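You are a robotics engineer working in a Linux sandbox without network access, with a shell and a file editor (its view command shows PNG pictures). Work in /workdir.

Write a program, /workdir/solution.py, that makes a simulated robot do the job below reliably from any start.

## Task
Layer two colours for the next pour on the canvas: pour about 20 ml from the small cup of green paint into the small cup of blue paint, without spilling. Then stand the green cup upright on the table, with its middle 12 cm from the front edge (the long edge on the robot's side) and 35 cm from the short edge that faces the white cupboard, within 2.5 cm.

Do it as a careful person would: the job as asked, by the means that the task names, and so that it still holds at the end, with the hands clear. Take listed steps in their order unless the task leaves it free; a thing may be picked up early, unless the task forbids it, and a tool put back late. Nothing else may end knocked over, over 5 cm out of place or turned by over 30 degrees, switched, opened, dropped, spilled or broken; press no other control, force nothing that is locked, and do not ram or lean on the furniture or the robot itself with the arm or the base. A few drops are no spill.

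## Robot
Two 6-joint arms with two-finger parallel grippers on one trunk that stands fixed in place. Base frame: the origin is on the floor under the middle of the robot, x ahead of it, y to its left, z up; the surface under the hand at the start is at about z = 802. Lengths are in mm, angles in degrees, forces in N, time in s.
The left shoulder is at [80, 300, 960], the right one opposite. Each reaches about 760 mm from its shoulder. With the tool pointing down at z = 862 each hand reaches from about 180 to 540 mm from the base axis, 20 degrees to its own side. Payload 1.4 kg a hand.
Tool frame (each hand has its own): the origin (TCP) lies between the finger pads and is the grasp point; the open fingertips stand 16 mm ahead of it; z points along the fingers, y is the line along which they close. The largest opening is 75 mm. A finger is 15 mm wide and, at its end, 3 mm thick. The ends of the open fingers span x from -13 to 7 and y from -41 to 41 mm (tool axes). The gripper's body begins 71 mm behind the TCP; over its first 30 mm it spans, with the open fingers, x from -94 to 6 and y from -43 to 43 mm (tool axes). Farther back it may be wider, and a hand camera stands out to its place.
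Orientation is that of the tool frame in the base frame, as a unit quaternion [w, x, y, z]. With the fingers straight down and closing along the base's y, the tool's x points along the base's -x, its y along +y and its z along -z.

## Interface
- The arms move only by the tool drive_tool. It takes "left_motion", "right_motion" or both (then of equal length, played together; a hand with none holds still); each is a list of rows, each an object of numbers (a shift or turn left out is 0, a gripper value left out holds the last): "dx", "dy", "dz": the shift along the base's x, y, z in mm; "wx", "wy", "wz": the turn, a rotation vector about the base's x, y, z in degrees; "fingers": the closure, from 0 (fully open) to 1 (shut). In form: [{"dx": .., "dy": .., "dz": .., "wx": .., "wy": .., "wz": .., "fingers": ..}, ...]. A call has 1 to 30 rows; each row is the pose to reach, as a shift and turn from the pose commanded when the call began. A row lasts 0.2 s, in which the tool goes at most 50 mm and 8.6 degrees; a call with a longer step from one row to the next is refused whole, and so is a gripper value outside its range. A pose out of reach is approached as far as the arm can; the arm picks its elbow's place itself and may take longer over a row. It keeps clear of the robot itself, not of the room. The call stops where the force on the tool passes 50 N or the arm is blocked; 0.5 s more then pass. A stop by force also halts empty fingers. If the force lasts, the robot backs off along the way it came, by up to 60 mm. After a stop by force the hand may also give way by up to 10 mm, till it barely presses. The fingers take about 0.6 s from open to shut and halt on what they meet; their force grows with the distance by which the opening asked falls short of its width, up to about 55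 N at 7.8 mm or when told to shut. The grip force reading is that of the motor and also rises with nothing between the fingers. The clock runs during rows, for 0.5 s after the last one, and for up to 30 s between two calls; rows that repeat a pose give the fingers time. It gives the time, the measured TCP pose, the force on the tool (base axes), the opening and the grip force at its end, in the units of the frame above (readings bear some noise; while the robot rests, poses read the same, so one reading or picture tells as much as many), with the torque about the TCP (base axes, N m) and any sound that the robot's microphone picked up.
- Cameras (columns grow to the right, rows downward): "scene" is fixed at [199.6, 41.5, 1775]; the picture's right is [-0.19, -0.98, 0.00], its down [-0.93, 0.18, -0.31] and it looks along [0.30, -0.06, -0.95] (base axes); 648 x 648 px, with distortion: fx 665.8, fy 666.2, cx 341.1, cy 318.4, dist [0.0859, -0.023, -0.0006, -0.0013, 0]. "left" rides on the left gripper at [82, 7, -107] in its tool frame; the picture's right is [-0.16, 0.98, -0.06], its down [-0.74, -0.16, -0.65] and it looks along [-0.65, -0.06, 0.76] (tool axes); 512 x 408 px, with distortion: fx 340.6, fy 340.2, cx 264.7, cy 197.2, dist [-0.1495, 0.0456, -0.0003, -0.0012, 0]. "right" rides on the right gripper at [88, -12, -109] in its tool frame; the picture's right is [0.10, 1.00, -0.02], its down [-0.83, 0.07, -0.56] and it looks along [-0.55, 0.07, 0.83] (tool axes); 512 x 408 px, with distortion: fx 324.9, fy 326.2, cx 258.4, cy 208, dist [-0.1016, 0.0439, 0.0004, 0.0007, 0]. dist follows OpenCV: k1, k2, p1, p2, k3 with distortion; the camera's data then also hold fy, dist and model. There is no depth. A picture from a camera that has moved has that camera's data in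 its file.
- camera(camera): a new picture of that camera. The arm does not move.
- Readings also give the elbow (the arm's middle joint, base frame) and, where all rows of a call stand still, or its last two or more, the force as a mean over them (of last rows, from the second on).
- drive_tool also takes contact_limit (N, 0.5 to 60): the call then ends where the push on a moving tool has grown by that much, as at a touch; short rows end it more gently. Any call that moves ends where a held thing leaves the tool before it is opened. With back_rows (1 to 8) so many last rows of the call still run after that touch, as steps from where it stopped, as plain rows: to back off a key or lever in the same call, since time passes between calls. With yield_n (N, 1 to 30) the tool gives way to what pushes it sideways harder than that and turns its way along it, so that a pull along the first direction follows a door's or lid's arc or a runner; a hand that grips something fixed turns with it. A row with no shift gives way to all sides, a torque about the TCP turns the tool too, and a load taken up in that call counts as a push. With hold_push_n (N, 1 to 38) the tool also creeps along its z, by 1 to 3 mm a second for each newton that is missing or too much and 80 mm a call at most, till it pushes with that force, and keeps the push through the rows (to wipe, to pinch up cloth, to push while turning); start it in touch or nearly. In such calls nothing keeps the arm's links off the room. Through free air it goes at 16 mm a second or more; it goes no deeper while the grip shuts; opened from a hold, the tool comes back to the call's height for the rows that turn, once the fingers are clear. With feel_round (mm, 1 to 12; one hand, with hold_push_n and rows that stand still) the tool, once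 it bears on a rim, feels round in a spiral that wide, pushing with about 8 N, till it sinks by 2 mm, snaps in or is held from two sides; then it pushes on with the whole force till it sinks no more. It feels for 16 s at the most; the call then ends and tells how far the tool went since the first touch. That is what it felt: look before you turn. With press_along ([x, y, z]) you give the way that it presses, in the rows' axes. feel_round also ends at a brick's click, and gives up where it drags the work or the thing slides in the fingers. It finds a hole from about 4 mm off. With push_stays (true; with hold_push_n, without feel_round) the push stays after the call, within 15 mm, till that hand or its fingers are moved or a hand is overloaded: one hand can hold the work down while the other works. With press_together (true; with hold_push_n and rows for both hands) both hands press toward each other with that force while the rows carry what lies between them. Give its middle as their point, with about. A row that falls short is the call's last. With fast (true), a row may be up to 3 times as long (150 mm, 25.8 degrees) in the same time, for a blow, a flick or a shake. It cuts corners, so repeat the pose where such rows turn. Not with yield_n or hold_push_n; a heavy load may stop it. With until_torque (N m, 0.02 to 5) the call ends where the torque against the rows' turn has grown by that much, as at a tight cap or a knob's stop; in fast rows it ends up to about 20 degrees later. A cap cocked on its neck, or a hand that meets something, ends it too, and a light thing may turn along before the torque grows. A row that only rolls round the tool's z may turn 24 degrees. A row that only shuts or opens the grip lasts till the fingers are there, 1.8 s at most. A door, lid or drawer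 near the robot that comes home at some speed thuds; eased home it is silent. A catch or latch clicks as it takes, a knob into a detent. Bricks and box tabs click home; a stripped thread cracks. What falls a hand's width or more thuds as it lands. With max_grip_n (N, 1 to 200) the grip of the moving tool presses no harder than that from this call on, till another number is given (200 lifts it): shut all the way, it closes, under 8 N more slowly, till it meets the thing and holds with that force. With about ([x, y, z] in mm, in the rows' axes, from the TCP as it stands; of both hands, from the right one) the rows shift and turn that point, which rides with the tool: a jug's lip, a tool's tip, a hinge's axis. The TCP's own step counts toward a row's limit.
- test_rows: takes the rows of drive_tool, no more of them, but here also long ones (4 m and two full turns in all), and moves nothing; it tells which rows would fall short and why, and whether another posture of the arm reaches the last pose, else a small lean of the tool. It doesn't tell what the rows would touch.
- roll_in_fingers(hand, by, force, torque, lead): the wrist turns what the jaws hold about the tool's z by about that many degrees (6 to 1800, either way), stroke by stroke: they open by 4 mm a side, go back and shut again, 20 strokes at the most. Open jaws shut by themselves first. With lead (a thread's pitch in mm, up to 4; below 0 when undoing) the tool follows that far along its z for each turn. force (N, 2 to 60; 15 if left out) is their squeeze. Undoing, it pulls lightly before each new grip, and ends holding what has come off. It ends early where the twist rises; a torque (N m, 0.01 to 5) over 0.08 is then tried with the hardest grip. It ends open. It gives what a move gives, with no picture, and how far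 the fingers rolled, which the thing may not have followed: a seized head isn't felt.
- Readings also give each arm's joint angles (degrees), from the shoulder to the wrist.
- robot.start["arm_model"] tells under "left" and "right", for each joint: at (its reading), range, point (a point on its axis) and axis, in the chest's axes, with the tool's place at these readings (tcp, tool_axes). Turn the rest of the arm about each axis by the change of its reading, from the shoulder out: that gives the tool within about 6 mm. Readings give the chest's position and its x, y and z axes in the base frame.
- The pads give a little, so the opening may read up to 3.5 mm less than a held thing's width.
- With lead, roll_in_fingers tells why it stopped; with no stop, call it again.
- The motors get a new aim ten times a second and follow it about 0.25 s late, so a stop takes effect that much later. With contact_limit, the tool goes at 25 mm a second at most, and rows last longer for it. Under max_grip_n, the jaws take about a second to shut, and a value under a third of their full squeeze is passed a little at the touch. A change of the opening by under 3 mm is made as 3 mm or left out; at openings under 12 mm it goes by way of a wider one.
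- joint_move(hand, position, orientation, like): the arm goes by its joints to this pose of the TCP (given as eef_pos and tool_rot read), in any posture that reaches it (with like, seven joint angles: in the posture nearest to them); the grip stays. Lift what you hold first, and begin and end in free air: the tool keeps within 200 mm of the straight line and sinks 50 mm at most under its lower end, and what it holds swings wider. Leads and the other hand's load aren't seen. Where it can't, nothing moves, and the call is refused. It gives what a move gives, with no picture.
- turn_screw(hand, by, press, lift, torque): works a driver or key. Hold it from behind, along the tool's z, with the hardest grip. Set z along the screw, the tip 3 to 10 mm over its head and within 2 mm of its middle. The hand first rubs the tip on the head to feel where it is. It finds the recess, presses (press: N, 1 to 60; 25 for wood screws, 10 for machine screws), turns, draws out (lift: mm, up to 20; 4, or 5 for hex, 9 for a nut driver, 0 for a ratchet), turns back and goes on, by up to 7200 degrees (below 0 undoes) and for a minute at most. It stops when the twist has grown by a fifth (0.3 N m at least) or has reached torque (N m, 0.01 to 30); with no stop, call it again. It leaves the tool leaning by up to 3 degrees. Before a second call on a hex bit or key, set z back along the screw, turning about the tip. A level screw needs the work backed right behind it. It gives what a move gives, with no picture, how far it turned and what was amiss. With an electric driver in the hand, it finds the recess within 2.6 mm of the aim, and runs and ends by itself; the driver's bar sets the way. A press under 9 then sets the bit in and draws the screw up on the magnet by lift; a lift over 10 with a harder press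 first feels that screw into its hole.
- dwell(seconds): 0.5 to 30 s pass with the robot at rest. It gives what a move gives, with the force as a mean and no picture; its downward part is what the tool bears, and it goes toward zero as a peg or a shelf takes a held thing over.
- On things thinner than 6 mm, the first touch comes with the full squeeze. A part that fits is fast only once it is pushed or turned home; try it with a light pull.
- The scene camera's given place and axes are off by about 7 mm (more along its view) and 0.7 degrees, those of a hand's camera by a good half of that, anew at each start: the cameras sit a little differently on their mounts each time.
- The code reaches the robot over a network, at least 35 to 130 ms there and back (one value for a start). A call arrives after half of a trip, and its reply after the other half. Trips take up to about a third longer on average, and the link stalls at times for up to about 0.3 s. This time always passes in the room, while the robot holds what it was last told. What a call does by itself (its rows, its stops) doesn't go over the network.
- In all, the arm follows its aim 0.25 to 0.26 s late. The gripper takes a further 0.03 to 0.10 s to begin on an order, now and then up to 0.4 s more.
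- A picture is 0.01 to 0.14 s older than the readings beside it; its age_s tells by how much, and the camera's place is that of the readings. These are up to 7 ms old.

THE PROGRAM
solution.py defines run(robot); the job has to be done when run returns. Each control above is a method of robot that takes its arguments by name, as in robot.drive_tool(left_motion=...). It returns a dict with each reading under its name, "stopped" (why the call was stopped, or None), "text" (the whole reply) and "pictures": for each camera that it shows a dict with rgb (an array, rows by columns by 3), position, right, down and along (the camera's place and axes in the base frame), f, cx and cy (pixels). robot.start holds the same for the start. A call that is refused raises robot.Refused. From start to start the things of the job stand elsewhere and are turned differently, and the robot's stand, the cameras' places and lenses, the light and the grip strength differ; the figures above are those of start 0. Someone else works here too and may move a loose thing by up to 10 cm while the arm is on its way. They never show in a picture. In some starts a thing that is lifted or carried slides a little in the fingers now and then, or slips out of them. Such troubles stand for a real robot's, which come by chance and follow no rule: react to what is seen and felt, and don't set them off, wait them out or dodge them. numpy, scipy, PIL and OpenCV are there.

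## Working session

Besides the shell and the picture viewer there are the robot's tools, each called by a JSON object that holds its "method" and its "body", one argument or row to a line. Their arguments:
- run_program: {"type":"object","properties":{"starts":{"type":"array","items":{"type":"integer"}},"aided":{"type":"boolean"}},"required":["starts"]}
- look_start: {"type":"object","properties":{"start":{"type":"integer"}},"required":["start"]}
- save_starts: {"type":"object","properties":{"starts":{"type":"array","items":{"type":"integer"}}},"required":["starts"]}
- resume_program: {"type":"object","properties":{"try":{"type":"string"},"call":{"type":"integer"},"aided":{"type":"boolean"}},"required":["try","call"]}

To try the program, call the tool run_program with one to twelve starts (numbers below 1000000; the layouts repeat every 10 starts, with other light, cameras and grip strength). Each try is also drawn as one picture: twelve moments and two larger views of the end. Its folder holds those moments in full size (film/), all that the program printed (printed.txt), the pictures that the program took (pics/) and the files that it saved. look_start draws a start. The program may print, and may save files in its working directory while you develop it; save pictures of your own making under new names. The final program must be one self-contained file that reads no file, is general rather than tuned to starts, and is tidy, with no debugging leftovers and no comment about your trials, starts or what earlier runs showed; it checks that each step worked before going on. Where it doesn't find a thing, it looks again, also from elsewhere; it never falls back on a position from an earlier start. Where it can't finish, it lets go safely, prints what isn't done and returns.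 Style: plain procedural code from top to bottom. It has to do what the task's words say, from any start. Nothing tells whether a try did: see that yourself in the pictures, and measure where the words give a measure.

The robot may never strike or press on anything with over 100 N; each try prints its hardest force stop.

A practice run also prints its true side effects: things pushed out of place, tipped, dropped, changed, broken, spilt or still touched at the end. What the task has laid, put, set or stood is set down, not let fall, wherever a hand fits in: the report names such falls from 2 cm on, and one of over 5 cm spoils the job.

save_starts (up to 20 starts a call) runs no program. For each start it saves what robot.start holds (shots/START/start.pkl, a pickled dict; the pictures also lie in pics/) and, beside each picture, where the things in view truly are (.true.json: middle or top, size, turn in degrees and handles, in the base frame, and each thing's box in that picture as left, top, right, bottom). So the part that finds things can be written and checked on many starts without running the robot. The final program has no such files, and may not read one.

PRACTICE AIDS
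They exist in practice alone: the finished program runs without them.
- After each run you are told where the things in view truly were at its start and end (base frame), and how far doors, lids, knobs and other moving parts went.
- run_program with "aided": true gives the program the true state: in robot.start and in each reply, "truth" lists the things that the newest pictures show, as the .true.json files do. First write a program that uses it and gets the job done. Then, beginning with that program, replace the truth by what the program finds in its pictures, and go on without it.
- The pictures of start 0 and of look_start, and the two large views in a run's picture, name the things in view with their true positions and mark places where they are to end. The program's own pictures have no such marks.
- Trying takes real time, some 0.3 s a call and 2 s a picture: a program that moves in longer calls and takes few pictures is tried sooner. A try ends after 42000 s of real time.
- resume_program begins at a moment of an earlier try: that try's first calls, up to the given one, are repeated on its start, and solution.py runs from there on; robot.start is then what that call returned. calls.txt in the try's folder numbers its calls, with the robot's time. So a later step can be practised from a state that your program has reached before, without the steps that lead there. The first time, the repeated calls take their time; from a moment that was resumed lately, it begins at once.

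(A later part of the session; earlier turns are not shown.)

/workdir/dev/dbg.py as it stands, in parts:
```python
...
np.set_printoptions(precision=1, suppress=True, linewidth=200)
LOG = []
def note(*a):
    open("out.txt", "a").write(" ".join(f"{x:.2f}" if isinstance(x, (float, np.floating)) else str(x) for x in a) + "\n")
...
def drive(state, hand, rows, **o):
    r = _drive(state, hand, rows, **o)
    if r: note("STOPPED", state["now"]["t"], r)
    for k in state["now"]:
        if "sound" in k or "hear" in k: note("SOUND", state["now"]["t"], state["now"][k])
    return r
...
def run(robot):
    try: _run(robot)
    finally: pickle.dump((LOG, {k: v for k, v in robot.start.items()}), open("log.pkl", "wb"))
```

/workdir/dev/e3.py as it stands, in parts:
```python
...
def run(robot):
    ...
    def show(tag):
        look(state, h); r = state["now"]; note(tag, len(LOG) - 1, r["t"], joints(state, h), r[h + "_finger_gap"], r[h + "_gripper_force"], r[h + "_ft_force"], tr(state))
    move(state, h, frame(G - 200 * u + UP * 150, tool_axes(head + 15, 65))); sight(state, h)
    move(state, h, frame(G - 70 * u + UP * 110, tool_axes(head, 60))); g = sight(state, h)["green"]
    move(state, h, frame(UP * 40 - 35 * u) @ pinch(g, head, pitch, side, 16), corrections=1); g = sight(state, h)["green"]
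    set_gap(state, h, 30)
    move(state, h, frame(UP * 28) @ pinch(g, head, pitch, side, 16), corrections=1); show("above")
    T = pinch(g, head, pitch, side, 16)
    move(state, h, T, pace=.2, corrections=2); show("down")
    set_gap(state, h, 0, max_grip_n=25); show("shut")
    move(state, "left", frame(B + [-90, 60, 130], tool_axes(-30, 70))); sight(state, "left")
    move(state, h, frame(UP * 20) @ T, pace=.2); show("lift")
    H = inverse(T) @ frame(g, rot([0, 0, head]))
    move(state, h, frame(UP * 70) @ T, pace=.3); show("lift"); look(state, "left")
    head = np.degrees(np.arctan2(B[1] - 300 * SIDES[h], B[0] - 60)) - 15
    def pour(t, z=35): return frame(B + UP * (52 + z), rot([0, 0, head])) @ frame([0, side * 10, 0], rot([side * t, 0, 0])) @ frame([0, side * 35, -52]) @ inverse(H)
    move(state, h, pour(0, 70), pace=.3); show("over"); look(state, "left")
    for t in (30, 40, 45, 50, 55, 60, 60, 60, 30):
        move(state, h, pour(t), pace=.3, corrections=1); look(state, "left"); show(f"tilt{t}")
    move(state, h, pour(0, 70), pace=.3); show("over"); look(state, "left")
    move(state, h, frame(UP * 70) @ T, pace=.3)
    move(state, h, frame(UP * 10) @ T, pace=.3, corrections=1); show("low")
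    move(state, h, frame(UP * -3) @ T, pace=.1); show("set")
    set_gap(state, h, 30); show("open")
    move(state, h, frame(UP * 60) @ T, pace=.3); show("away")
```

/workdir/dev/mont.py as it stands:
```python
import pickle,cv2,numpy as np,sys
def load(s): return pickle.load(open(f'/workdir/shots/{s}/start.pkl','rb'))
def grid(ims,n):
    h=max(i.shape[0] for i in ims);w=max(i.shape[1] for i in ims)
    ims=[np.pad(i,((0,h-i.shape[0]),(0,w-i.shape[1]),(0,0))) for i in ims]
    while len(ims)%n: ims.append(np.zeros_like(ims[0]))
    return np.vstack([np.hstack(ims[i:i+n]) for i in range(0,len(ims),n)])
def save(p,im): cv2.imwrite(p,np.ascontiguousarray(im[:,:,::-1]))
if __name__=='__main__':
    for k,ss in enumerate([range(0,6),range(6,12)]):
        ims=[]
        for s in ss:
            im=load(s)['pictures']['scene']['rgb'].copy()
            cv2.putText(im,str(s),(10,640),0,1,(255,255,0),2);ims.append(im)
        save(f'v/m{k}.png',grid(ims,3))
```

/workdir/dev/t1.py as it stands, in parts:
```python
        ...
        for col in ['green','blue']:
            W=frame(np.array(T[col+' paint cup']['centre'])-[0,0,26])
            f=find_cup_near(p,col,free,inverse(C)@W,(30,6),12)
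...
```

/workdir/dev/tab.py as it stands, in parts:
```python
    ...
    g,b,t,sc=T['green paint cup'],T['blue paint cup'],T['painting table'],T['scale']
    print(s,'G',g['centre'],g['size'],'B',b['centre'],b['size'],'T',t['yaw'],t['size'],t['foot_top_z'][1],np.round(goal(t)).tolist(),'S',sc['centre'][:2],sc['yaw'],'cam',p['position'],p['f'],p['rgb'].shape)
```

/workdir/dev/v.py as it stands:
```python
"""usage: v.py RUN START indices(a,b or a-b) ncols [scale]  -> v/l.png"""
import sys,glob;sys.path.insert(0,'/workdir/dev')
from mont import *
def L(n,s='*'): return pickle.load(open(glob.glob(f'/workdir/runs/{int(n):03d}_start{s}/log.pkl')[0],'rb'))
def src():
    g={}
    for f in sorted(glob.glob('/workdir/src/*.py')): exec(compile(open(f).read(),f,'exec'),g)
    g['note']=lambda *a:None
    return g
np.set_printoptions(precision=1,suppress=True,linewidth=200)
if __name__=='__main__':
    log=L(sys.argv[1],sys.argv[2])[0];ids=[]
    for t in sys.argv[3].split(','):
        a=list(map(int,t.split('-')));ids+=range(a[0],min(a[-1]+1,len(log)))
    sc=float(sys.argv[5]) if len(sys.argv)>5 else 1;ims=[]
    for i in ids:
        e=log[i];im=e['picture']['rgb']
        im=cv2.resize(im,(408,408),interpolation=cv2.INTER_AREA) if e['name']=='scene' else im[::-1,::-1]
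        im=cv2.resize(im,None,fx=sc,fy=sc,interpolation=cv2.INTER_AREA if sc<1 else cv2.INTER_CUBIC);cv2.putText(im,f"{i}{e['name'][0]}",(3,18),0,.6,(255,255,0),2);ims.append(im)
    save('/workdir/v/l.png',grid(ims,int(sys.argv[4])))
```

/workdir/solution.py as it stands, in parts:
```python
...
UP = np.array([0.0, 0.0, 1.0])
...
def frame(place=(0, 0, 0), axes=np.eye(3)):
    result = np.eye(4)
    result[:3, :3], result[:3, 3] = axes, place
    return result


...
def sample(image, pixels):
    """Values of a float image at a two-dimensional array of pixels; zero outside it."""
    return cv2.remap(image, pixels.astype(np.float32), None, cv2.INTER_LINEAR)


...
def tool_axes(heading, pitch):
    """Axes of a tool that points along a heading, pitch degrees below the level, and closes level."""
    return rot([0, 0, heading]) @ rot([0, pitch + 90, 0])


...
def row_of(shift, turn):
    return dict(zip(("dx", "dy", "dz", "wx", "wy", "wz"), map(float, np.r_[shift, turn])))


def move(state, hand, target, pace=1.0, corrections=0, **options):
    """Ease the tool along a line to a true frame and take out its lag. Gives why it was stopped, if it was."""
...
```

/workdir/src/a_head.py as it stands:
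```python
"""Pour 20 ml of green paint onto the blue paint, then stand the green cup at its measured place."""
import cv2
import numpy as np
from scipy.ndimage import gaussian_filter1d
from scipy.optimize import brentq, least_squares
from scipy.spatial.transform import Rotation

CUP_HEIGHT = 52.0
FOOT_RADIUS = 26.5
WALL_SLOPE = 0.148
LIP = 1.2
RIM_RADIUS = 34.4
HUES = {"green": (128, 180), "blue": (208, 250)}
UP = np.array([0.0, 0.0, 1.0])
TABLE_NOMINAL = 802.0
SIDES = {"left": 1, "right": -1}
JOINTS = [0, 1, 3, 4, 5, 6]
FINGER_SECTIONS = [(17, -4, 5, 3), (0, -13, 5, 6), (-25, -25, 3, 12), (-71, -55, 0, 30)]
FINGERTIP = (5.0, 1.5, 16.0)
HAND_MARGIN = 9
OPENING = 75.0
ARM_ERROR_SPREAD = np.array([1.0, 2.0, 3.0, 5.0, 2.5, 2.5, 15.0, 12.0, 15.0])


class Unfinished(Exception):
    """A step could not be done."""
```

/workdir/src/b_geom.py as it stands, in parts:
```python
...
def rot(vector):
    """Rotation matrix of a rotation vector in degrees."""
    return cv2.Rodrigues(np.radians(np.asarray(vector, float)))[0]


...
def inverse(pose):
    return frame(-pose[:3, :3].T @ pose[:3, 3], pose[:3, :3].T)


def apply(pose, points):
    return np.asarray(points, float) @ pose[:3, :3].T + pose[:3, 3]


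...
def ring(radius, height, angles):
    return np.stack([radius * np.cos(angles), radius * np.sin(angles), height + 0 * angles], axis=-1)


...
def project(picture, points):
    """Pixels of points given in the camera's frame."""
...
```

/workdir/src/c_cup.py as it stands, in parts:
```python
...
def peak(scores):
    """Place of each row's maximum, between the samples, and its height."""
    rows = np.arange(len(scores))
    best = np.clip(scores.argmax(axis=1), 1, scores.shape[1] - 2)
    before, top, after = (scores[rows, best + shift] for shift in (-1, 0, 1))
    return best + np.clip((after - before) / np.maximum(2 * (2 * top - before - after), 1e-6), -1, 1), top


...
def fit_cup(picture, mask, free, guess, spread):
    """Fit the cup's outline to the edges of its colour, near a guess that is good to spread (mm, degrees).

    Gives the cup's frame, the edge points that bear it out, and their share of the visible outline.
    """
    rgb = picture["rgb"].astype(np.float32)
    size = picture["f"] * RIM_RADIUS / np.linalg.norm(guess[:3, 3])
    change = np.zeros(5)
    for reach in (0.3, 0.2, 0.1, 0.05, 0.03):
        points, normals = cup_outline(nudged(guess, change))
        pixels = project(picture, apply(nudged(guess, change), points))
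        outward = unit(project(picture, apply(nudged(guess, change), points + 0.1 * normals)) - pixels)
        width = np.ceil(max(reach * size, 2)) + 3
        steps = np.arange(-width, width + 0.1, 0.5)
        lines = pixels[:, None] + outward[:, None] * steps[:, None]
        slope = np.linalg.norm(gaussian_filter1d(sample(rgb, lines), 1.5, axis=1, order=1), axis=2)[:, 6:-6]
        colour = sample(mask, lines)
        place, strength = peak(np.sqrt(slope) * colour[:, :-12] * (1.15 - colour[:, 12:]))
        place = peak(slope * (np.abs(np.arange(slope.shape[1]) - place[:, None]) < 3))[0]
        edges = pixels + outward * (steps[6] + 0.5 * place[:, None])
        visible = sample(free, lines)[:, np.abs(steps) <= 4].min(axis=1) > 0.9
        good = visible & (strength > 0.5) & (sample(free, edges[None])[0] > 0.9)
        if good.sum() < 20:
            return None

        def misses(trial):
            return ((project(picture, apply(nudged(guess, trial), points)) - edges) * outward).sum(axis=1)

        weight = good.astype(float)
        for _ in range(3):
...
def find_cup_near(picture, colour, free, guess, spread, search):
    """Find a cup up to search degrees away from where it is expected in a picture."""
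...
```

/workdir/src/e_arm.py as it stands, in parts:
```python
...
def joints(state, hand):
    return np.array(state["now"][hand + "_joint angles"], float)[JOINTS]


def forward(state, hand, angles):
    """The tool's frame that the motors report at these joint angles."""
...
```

View /workdir/v/l.png

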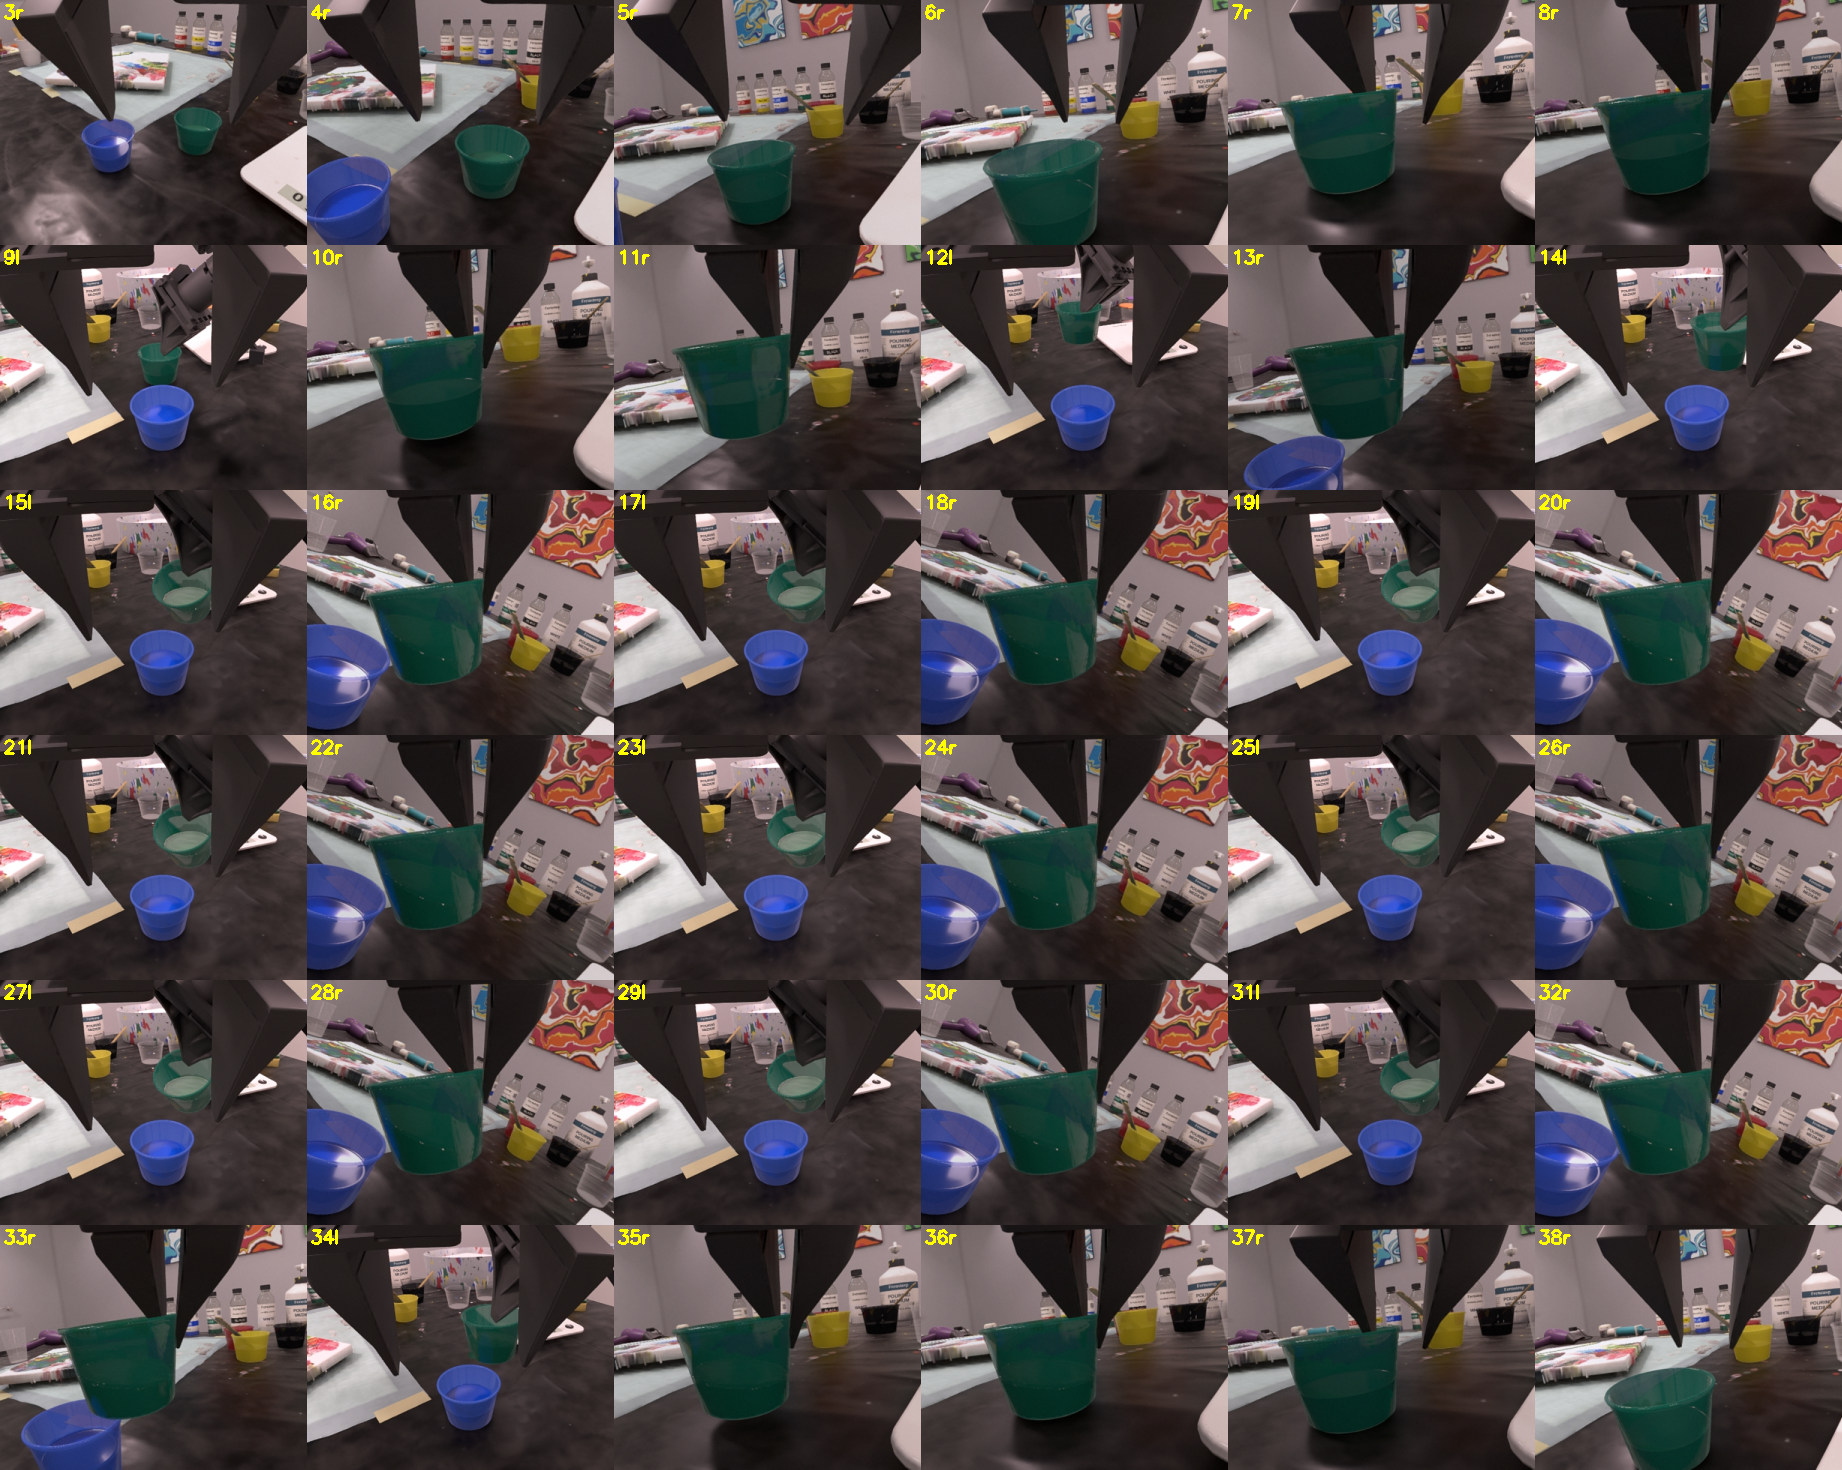

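```bash
cd /workdir; python3 - <<'E'
import sys;sys.path.insert(0,'dev')
from v import *
log,st=L(5)
for i in [8,18,24]:
    print({k:v for k,v in log[i]['now'].items() if k not in st})
g=src();ims=[]
for i in [4,5,10,16]:
    e=log[i];p=e['picture'];C=e['camera']
    guess=g['inverse'](log[min(i,8)]['camera'])@g['frame'](e['cups']['green'])
    f=g['find_cup_near'](p,'green',e['free'].astype(np.float32),guess,(30,6),10)
    c=g['project'](p,g['apply'](guess,[0,0,26])).round();n=130 if i<5 else 170 if i<6 else 240;k=480/n
    x=cv2.getRectSubPix(p['rgb'],(n+1,n+1),tuple(c));x=cv2.resize(np.clip(x*2.,0,255).astype(np.uint8),None,fx=k,fy=k,interpolation=cv2.INTER_CUBIC)
    if f:
        print(f['share'])
        for q in f['edges']: cv2.circle(x,tuple(map(int,(q-c+n/2+.5)*k)),1,(255,0,0),-1)
    ims.append(x[::-1,::-1])
save('v/l.png',grid(ims,4))
E
```

```text
{'left_mean force': [-2.12, -1.36, -2.02], 'right_mean force': [-6.51, -1.83, 0.1], "right joints allow a turn about the tool's z of": [110.0, -120.0]}
{'right hand out of reach, approached as far as the arm can': 'row 3 (row 3: the arm would meet the other arm; short by 4.0 mm and 3.0 degrees)', "right joints allow a turn about the tool's z of": [130.0, 0.0]}
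{'right hand out of reach, approached as far as the arm can': 'row 4 (row 4: the arm would meet the other arm; short by 4.0 mm and 3.0 degrees)', "right joints allow a turn about the tool's z of": [130.0, 0.0]}
0.7321428571428571
0.6964285714285714
0.6630434782608695
```

View /workdir/v/l.png

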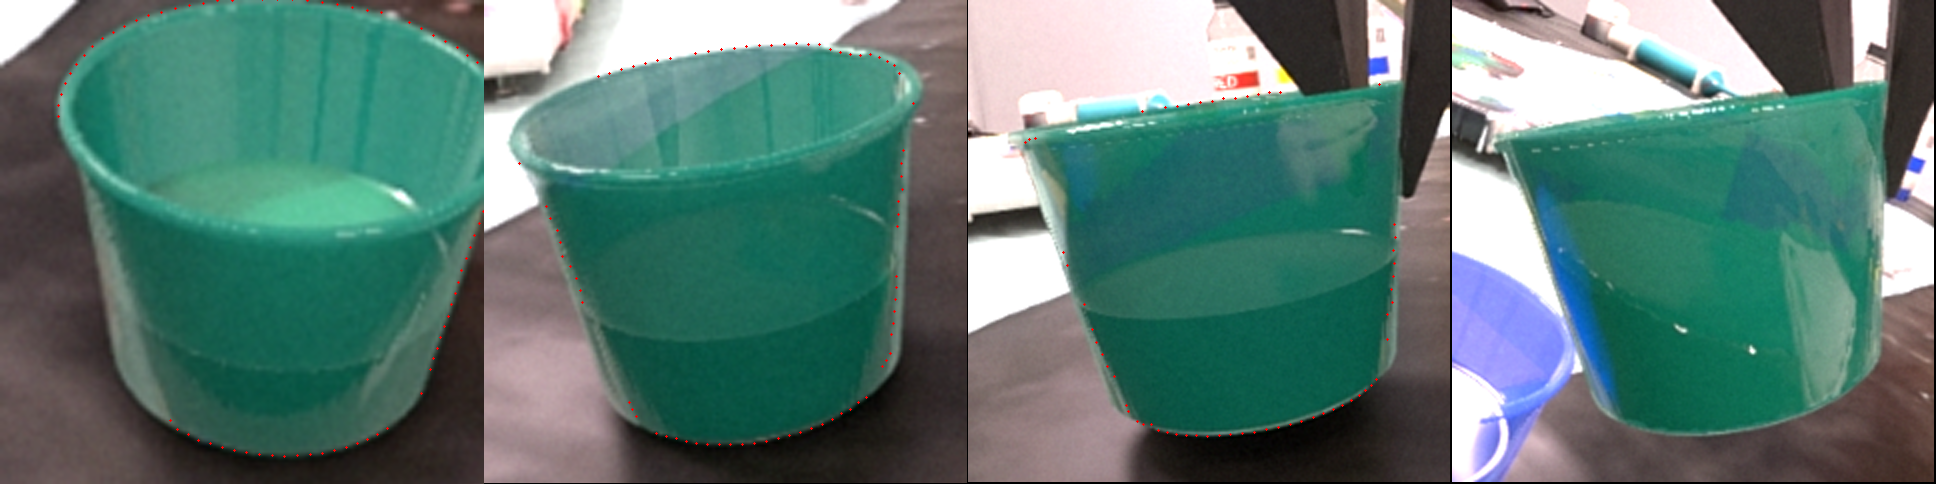

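```bash
cd /workdir; python3 - <<'E'
s=open('src/c_cup.py').read()
s=s.replace('''        colour = sample(mask, lines)
        place, strength = peak(np.sqrt(slope) * colour[:, :-12] * (1.15 - colour[:, 12:]))
''','''        inside = np.max([sample(mask, lines - outward[:, None] * size * depth) * weight
                         for depth, weight in ((0, 1), (0.1, 0.9), (0.2, 0.8), (0.3, 0.7))], axis=0)[:, :-12]
        outside = sample(mask, lines)[:, 12:]
        place, strength = peak(np.log1p(slope) * inside * (1.15 - outside) * (1 - 0.3 * (steps[6:-6] / width) ** 2))
''').replace('strength > 0.5','strength > 0.3').replace('(0.3, 0.2, 0.1, 0.05, 0.03)','(0.25, 0.18, 0.12, 0.08, 0.05, 0.03)')
open('src/c_cup.py','w').write(s)
s=open('dev/dbg.py').read()
s=s.replace('''    if r: note("STOPPED"''','''    MOVES.append((hand, rows, o, {k: v for k, v in state["now"].items() if k not in ("pictures", "text")}))
    for k in state["now"]:
        if "reach" in k: note("SHORT", state["now"]["t"], state["now"][k])
    if r: note("STOPPED"''').replace("LOG = []","LOG = []; MOVES = []").replace("{k: v for k, v in robot.start.items()})","{k: v for k, v in robot.start.items()}, MOVES)")
open('dev/dbg.py','w').write(s)
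s=open('dev/e3.py').read()
s=s.replace('frame(B + [-90, 60, 130], tool_axes(-30, 70))','frame(B + [-60, 140, 130], tool_axes(-60, 68))').replace('- 60)) - 15','- 60)) + 5')
s=s.replace('(30, 40, 45, 50, 55, 60, 60, 60, 30)','(30, 40, 44, 48, 52, 56, 56, 56, 56, 30)')
s=s.replace('''    move(state, h, frame(UP * -3) @ T, pace=.1); show("set")''','''    for k in range(3):
        drive(state, h, [row_of([0, 0, -2 * i], [0, 0, 0]) for i in range(1, 8 if k < 2 else 4)], contact_limit=5); show("set")''')
open('dev/e3.py','w').write(s)
E
python3 dev/t1.py | tail -1; python3 dev/t2.py | head -2; cat src/[a-e]_*.py dev/e3.py dev/dbg.py > solution.py; python3 -c "import solution"
```

```text
[0.78369565 0.88392857 0.96428571 0.99107143]
rimR,H,footR,side0,side52,pxg,pxb [ 0.67 -0.29  0.84  0.86  0.52] 0.6037015684805811 0.5441408614424507
rimR,H,footR,side0,side52,pxg,pxb [ 1.32  0.64  1.4   1.45  0.97 -0.58  0.1 ] 0.6037015684805811 0.5105236672725881
```

{"method": "run_program", "body": {
  "starts": [3],
  "aided": true
}}

```text
start 3: the program ran to its end; ended at 105 s after 89 calls; force stops 0; side effects: none; picture: runs/006_start3/film.png
truly, at the start (base frame, mm): green paint cup middle [644.0, -19.0, 824.0], turned 36.0 degrees; blue paint cup middle [531.0, 59.0, 824.0], turned 137.0 degrees; painting table middle [840.0, 321.0, 398.0], turned -92.0 degrees; scale tare button middle [586.0, -242.0, 817.0], slid to -0.0 (shut 0.0, open 2.0); scale middle [684.0, -214.0, 807.0], turned -107.0 degrees; sponge middle [688.0, -420.0, 814.0]; wet canvas middle [823.0, 354.0, 815.0], turned -59.0 degrees
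truly, at the end (base frame, mm): green paint cup middle [643.0, -24.0, 824.0], turned 37.0 degrees; blue paint cup middle [531.0, 59.0, 824.0], turned 137.0 degrees; painting table middle [840.0, 321.0, 398.0], turned -92.0 degrees; scale middle [684.0, -214.0, 807.0], turned -107.0 degrees; scale tare button middle [586.0, -242.0, 817.0], slid to -0.0 (shut 0.0, open 2.0); yellow-tipped stir stick middle [885.0, 0.0, 847.0], turned 135.0 degrees; yellow paint cup middle [903.0, -18.0, 824.0], turned -94.0 degrees; clear mixing cup middle [891.0, -172.0, 824.0], turned -97.0 degrees; clear mixing cup middle [896.0, -278.0, 824.0], turned -96.0 degrees; orange pot lid middle [841.0, -341.0, 840.0], turned to -0.0 degrees (shut 0.0, open 130.0); orange-lidded pot middle [843.0, -342.0, 818.0], turned -118.0 degrees; red-tipped stir stick middle [995.0, 43.0, 845.0], turned 113.0 degrees; black-tipped stir stick middle [1007.0, -115.0, 843.0], turned -105.0 degrees; red paint cup middle [1004.0, 21.0, 824.0], turned -93.0 degrees; black paint cup middle [1012.0, -94.0, 824.0], turned -93.0 degrees; sponge middle [688.0, -420.0, 814.0]
truly, parts that move: scale tare button slides from 0 (shut) to 2 (open) mm: -0 at the start, -0 to -0 on the way, -0 at the end; spray bottle trigger turns from 0 (shut) to 20 (open) degrees: -0 at the start, -0 to -0 on the way, -0 at the end; orange pot lid turns from 0 (shut) to 130 (open) degrees: -0 at the start, -0 to -0 on the way, -0 at the end
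```

```bash
cd /workdir; cat runs/006*/out.txt | sed "s/'yaw.*'tilt'//; s/'centre'//;s/'foot_top_z'//"; python3 dev/v.py 6 3 17-36 5 .7
```

```text
mount left 4 [-1.4  1.  -0.7 -0.   0.  -0. ] 0.23
mount right 4 [-0.6  3.3  0.3 -0.   0.1  0. ] 0.71
green [653.7 -14.5 810.9] {: [644.0, -19.0, 824.0], : 0, : [798.0, 850.0]}
blue [540.7  60.3 812.9] {: [531.0, 59.0, 824.0], : 0, : [798.0, 850.0]}
  pre green [-26.8  -2.5 -18.3] [4.5 0.9] 1.00 1.00
  pre blue [-26.6  -6.5 -15.3] [4.4 1.3] 0.97 0.90
sight 3 [-0.2 -0.3 -0.7 -2.7  0.8  0.8 -0.2 -0.2 -1.4] {'green': array([-1. ,  0.5,  1.4]), 'blue': array([ 0.7, -0.9, -0.7])}
  pre green [ 2.4 -8.3  1.3] [-0.2 -1.4] 1.00 1.00
  pre blue [ 4.7 -9.5 -1.3] [-1.7 -1.4] 0.95 0.64
sight 4 [ 0.9  0.1 -1.1 -1.9  2.6  2.8  1.7  3.6  2. ] {'green': array([-1.7, -2.5,  1.8]), 'blue': array([ 1.6, -0.6, -0.9])}
  pre green [ 3.8 -0.2 -3. ] [ 0.2 -0.1] 0.89 0.89
sight 5 [ 1.  -0.  -0.3 -2.9  2.8  3.1 -1.1  2.5  5.3] {'green': array([ 1.4, -0.7, -1.9])}
above 6 30.60 [19.5 62.6 42.1 29.8 81.3  2.9] 30.10 0.20 [-3.5, -0.6, 1.0] {: [644.0, -19.0, 824.0], : 0, : [798.0, 850.0]}
down 7 35.60 [19.5 64.  48.4 23.3 81.6  3.1] 30.10 0.10 [2.3, 0.2, -2.2] {: [643.0, -20.0, 824.0], : 0, : [798.0, 850.0]}
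shut 8 37.80 [19.4 63.7 48.4 23.3 81.7  3. ] 5.80 25.60 [3.9, 1.8, 0.4] {: [644.0, -25.0, 825.0], : 1, : [798.0, 852.0]}
  pre green [-17.   -8.6 -23.1] [ 1.  -0.4] 0.71 0.71
  pre blue [-18.6   5.6 -15.9] [ 4.  -1.9] 1.00 1.00
sight 9 [-0.2 -0.6 -0.9 -1.2  0.1  2.1 -1.5 -1.8  2.7] {'green': array([ 3.1, -6.5, -1.7]), 'blue': array([-0. ,  2.3,  0.1])}
lift 10 43.80 [19.6 63.5 45.  27.7 81.8  3.1] 5.80 25.40 [-0.2, -0.6, -2.6] {: [642.0, -26.0, 839.0], : 2, : [812.0, 867.0]}
lift 11 46.20 [19.4 63.5 27.9 41.6 81.6  3.1] 5.80 25.80 [-7.0, -2.2, -1.7] {: [650.0, -22.0, 917.0], : 2, : [890.0, 945.0]}
over 13 50.90 [23.6 51.1 56.2 31.2 69.  -8. ] 5.80 25.50 [5.8, 2.6, 0.1] {: [564.0, 18.0, 891.0], : 3, : [863.0, 919.0]}
tilt30 16 57.80 [ 32.7  43.3  71.   17.7  95.1 -25.3] 5.80 25.80 [5.4, 2.4, -0.3] {: [567.0, 13.0, 890.0], : 29, : [846.0, 934.0]}
tilt40 18 61.40 [ 36.   42.1  73.9  13.5 103.7 -30.8] 5.80 25.60 [4.5, 2.2, -1.5] {: [566.0, 15.0, 897.0], : 39, : [850.0, 945.0]}
tilt44 20 64.30 [ 37.2  41.9  75.   11.7 107.1 -33.3] 5.80 25.90 [5.7, 4.4, 0.0] {: [566.0, 15.0, 900.0], : 43, : [851.0, 948.0]}
tilt48 22 66.00 [ 38.5  41.8  75.6  10.1 110.5 -36.1] 5.80 25.20 [4.6, 2.3, -0.9] {: [567.0, 15.0, 905.0], : 47, : [855.0, 955.0]}
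tilt52 24 68.80 [ 39.8  41.6  77.5   6.9 113.8 -39.3] 5.80 25.70 [-2.0, -2.1, -2.0] {: [565.0, 15.0, 906.0], : 51, : [856.0, 957.0]}
tilt56 26 71.70 [ 41.1  41.6  77.7   4.1 117.5 -41.8] 5.80 25.40 [-0.1, 0.6, 0.6] {: [567.0, 18.0, 918.0], : 55, : [868.0, 968.0]}
tilt56 28 74.40 [ 41.   41.9  78.7   4.4 116.7 -42.2] 5.80 25.40 [-3.8, -3.2, -0.2] {: [563.0, 17.0, 908.0], : 55, : [857.0, 958.0]}
tilt56 30 76.80 [ 41.   41.9  78.    4.6 116.8 -42. ] 5.80 25.00 [-0.4, -0.3, 1.1] {: [565.0, 18.0, 911.0], : 55, : [860.0, 962.0]}
tilt56 32 78.20 [ 41.   42.   78.    4.6 116.8 -42. ] 5.80 25.00 [-0.4, 0.1, 1.2] {: [565.0, 18.0, 910.0], : 55, : [860.0, 961.0]}
tilt30 34 84.20 [ 32.7  43.3  71.1  17.9  95.2 -24.7] 5.80 25.30 [-5.7, -2.1, -1.2] {: [565.0, 15.0, 889.0], : 29, : [845.0, 933.0]}
over 35 89.50 [23.8 49.2 57.  31.  69.4 -8.5] 5.80 24.80 [-5.8, -1.7, -1.4] {: [563.0, 20.0, 906.0], : 1, : [879.0, 933.0]}
low 37 97.60 [19.5 63.4 46.3 25.2 81.5  3.4] 5.80 25.20 [-0.1, -0.1, 0.0] {: [645.0, -23.0, 838.0], : 1, : [810.0, 865.0]}
STOPPED 99.10 stopped in row 4 (right hand): the force on the tool changed by as much as was asked; the commanded pose now lies on the row's line, as far along as the tool got
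set 38 99.10 [19.5 63.4 46.4 25.3 81.5  3.4] 5.80 24.60 [-4.6, -0.7, 0.1] {: [645.0, -23.0, 837.0], : 1, : [810.0, 864.0]}
STOPPED 100.10 stopped in row 2 (right hand): the force on the tool changed by as much as was asked; the commanded pose now lies on the row's line, as far along as the tool got
set 39 100.10 [19.5 63.4 46.8 25.5 81.6  3.4] 5.80 24.50 [-3.3, -2.0, -1.2] {: [643.0, -25.0, 834.0], : 1, : [807.0, 861.0]}
STOPPED 101.30 stopped in row 3 (right hand): the force on the tool changed by as much as was asked; the commanded pose now lies on the row's line, as far along as the tool got
set 40 101.30 [19.6 63.4 46.6 25.8 81.6  3.5] 5.80 24.70 [8.0, 3.1, 0.3] {: [643.0, -25.0, 834.0], : 1, : [807.0, 861.0]}
open 41 102.70 [19.5 63.6 46.2 25.8 81.6  3.4] 29.80 0.00 [-4.7, -1.7, 0.7] {: [643.0, -24.0, 824.0], : 0, : [798.0, 850.0]}
away 42 105.10 [19.6 64.3 34.8 36.3 81.7  3.2] 29.80 0.10 [-2.8, -0.6, -1.9] {: [643.0, -24.0, 824.0], : 0, : [798.0, 850.0]}
```

View /workdir/v/l.png

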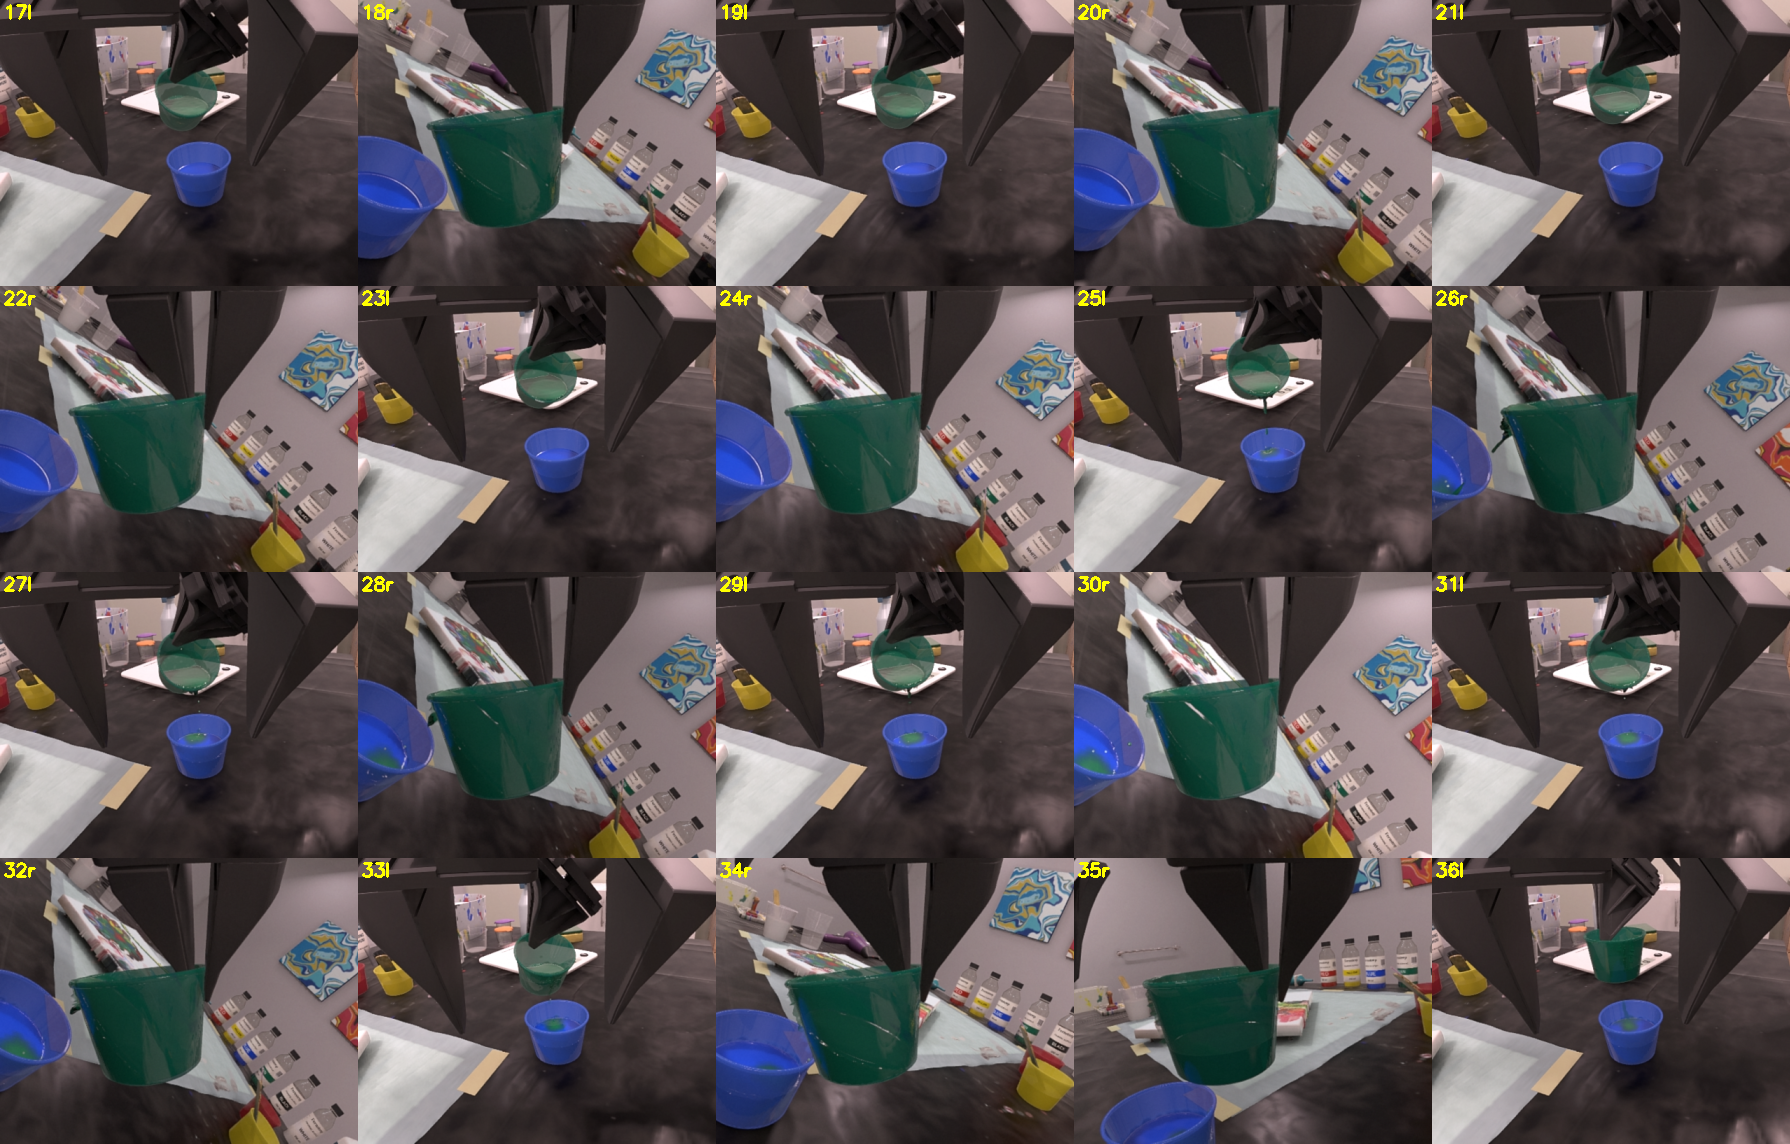

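```bash
cd /workdir; cat > dev/lag.py <<'E'
import sys;sys.path.insert(0,'dev')
from v import *
log,st,MV=L(sys.argv[1],sys.argv[2]);globals().update(src());h=sys.argv[3]
state={'start':st,'now':st,'errors':{h:np.zeros(9)}}
q=joints(state,h);C=forward(state,h,q)
for i,(hand,rows,o,r) in enumerate(MV):
    if hand!=h: continue
    if r['stopped']: break
    w=rows[-1];C=frame(C[:3,3]+[w.get(k,0) for k in ('dx','dy','dz')],rot([w.get(k,0) for k in ('wx','wy','wz')])@C[:3,:3])
    state['now']=r;q1=joints(state,h)
    qc=least_squares(lambda a:((forward(state,h,a)-C)*[200,200,200,1]).ravel(),q1).x
    print(r['t'],'dq',' '.join(f'{x:5.1f}' for x in q1-q),'| lag',' '.join(f'{x:5.2f}' for x in qc-q1),'|',np.array(r.get(h+'_mean force')));q=q1
E
python3 dev/lag.py 6 3 right | head -36
```

```text
13.4 dq  -0.3 -44.6  41.5 -82.8  -0.7   0.1 | lag  0.14 -0.35  0.33 -0.38  0.35  0.10 | None
17.3 dq  -6.9   3.4 -17.0  73.9  -2.6  -6.1 | lag -0.01  0.19 -0.25  0.10  0.11 -0.05 | None
20.8 dq  34.1  42.6 -43.9   1.6  -0.3  -1.4 | lag  0.18  0.58 -0.50  0.19 -0.22 -0.05 | None
23.0 dq   0.0  34.8 -49.8  11.0   4.8  11.6 | lag -0.02  0.72  1.05  0.14  0.33  0.37 | None
25.1 dq  -7.3 -12.9  41.8 -42.3  -9.1  -0.5 | lag -0.28 -0.94  0.59 -0.71 -0.57 -0.12 | None
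26.3 dq  -0.4  -1.7   0.7  -1.6  -1.4  -0.1 | lag -0.11 -1.24  0.51 -0.70 -0.08 -0.12 | None
28.0 dq   0.1  -0.2   0.2  -0.6   0.1   0.1 | lag -0.21 -1.04  0.31 -0.10 -0.18 -0.22 | [ 5.8  2.4 -0.7]
29.4 dq   0.0  12.0 -21.0   8.2   0.0  -0.1 | lag -0.17  1.14 -1.78  1.10  0.04 -0.48 | None
30.6 dq   0.0   2.4  -3.8   2.3   0.1  -0.5 | lag -0.15  1.23 -0.85  0.46  0.15 -0.23 | None
32.8 dq   0.0   2.3   3.5  -4.8   0.0   0.0 | lag -0.13 -0.06  1.19 -0.91  0.26  0.01 | None
34.0 dq   0.0  -0.5   2.9  -2.3   0.0   0.1 | lag -0.10 -0.93  0.49 -0.06  0.37  0.15 | None
35.6 dq   0.0  -0.4  -0.1   0.6   0.3   0.1 | lag -0.08 -1.38 -0.15  0.21  0.18  0.19 | None
37.8 dq  -0.1  -0.3   0.0   0.0   0.1  -0.1 | lag  0.02 -1.08 -0.15  0.21  0.08  0.29 | [ 4.8  1.8 -0.9]
43.8 dq   0.2  -0.2  -3.4   4.4   0.1   0.1 | lag -0.06 -1.62 -0.80  0.09 -0.31  0.34 | None
46.2 dq  -0.2   0.0 -17.1  13.9  -0.2   0.0 | lag  0.07  1.26 -2.41  0.70 -0.50  0.40 | None
50.9 dq   4.2 -12.4  28.3 -10.4 -12.6 -11.1 | lag  0.12 -1.10 -0.36 -0.04 -0.70 -0.24 | None
56.4 dq   8.8  -7.3  13.0 -11.0  24.3 -17.2 | lag  0.24 -1.43  0.63 -1.35  0.61 -0.47 | None
57.8 dq   0.3  -0.5   1.8  -2.5   1.8  -0.1 | lag  0.18 -1.36  0.36 -1.02  0.58  0.04 | None
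60.3 dq   3.0  -1.1   2.9  -4.2   8.4  -5.5 | lag  0.32 -1.31  0.03 -0.72  0.56 -0.24 | None
61.4 dq   0.3  -0.1   0.0   0.0   0.2   0.0 | lag  0.23 -1.20 -0.30 -0.29  0.58 -0.16 | None
63.1 dq   1.3  -0.2   0.5  -1.3   3.4  -2.4 | lag  0.12 -1.15  0.06 -0.64  0.50 -0.40 | None
64.3 dq  -0.1   0.0   0.6  -0.5   0.0  -0.1 | lag  0.13 -1.12 -0.19 -0.43  0.52 -0.41 | None
66.0 dq   1.3  -0.1   0.6  -1.6   3.4  -2.8 | lag  0.11 -1.11  0.14 -0.95  0.38 -0.49 | None
67.7 dq   1.1  -0.3   2.0  -3.6   2.6  -3.3 | lag  0.25 -0.81 -0.35 -0.38  0.89 -0.17 | None
68.8 dq   0.2   0.1  -0.1   0.4   0.7   0.1 | lag  0.23 -0.60 -0.79 -0.11  0.83  0.17 | None
70.5 dq   1.2   0.0   0.2  -1.6   2.9  -2.5 | lag  0.21 -0.28 -0.19 -1.15  0.94 -0.20 | None
71.7 dq   0.1   0.0   0.0  -1.2   0.8   0.0 | lag  0.12  0.04  0.37 -0.89  0.34 -0.45 | None
73.2 dq   0.0   0.0   1.1  -0.5  -0.1  -0.4 | lag  0.04  0.36 -0.18 -0.10 -0.16 -0.29 | None
74.4 dq  -0.1   0.3  -0.1   0.8  -0.7   0.0 | lag  0.05  0.39 -0.64 -0.12  0.04 -0.13 | None
75.7 dq   0.0   0.0  -0.8   0.3   0.0   0.0 | lag  0.06  0.42 -0.31 -0.44  0.24  0.03 | None
76.8 dq   0.0   0.0   0.1  -0.1   0.1   0.2 | lag  0.07  0.45 -0.07 -0.65  0.35 -0.02 | None
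78.2 dq   0.0   0.1   0.0   0.0   0.0   0.0 | lag  0.09  0.38  0.17 -0.87  0.45 -0.06 | None
83.0 dq  -8.1   1.2  -6.8  13.2 -21.2  16.9 | lag -0.13  0.40 -0.26 -0.40  0.00  0.50 | None
84.2 dq  -0.2   0.1  -0.1   0.1  -0.4   0.4 | lag -0.20  0.44 -0.59 -0.28 -0.15  0.47 | None
89.5 dq  -8.9   5.9 -14.1  13.1 -25.8  16.2 | lag -0.23  0.66 -0.78 -0.12 -0.45  0.53 | None
94.0 dq  -4.4  15.2 -26.9   9.2  11.4  11.5 | lag -0.06  0.71 -0.92  0.07  0.25  0.67 | None
```

```bash
cd /workdir; sed -i 's/^FOOT_RADIUS.*/FOOT_RADIUS = 27.5/; s/^RIM_RADIUS.*/RIM_RADIUS = 35.0/; s/^WALL_SLOPE.*/WALL_SLOPE = 0.144\nWALL = 1.0/' src/a_head.py; python3 dev/t1.py | tail -1; python3 dev/t2.py | head -2
cat > dev/lev0.py <<'E'
import sys;sys.path.insert(0,'dev')
from v import *
log,st,MV=L(6,3);globals().update(src())
ims=[]
for i,col in [(4,'green'),(5,'green'),(10,'green'),(13,'green'),(35,'green'),(37,'green'),(14,'blue'),(36,'blue')]:
    e=log[i];p=e['picture'];C=e['camera']
    guess=inverse(log[min(i,8) if col=='green' else i]['camera'])@frame(e['cups'][col])
    f=find_cup_near(p,col,e['free'].astype(np.float32),guess,(30,6),10);T=f['cup'];up=(C@T)[2,:3]
    print(i,f['share'],f['whole'],T[:3,3],np.degrees(up[:2]),inverse(T)[:3,3])
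    eye=inverse(T)[:3,3];a=np.arctan2(eye[1],eye[0])+np.linspace(-np.pi/2,1.5*np.pi,440);z=np.arange(56,-2,-.25)[:,None]+0*a
    x=sample(p['rgb'].astype(np.float32),project(p,apply(T,ring(FOOT_RADIUS-WALL+WALL_SLOPE*z,z,a+0*z))))
    x=np.clip((x-np.median(x,(0,1)))*5+110,0,255).astype(np.uint8);x[24::40,:12]=255;cv2.putText(x,str(i),(20,20),0,.6,(255,255,0),2);ims.append(x)
save('v/l.png',grid(ims,4))
E
python3 dev/lev0.py
```

```text
[0.76205357 0.88392857 0.95706001 0.99107143]
rimR,H,footR,side0,side52,pxg,pxb [ 0.1  -0.41 -0.02 -0.05 -0.15] 0.5288874756643646 0.5226259605342619
rimR,H,footR,side0,side52,pxg,pxb [ 0.7   0.43  0.5   0.51  0.28 -0.55  0.06] 0.5288874756643646 0.4932533564683669
4 1.0 1.0 [-35.3 -68.1 247.3] [0.6 1.5] [-186.7  -63.9  167.6]
5 0.8928571428571429 0.8928571428571429 [  5.4 -76.6 196.7] [0.5 0.6] [-151.7 -102.9  104.8]Traceback (most recent call last):
  File "/workdir/dev/lev0.py", line 8, in <module>
    f=find_cup_near(p,col,e['free'].astype(np.float32),guess,(30,6),10);T=f['cup'];up=(C@T)[2,:3]
                                                                          ~^^^^^^^
TypeError: 'NoneType' object is not subscriptable
```

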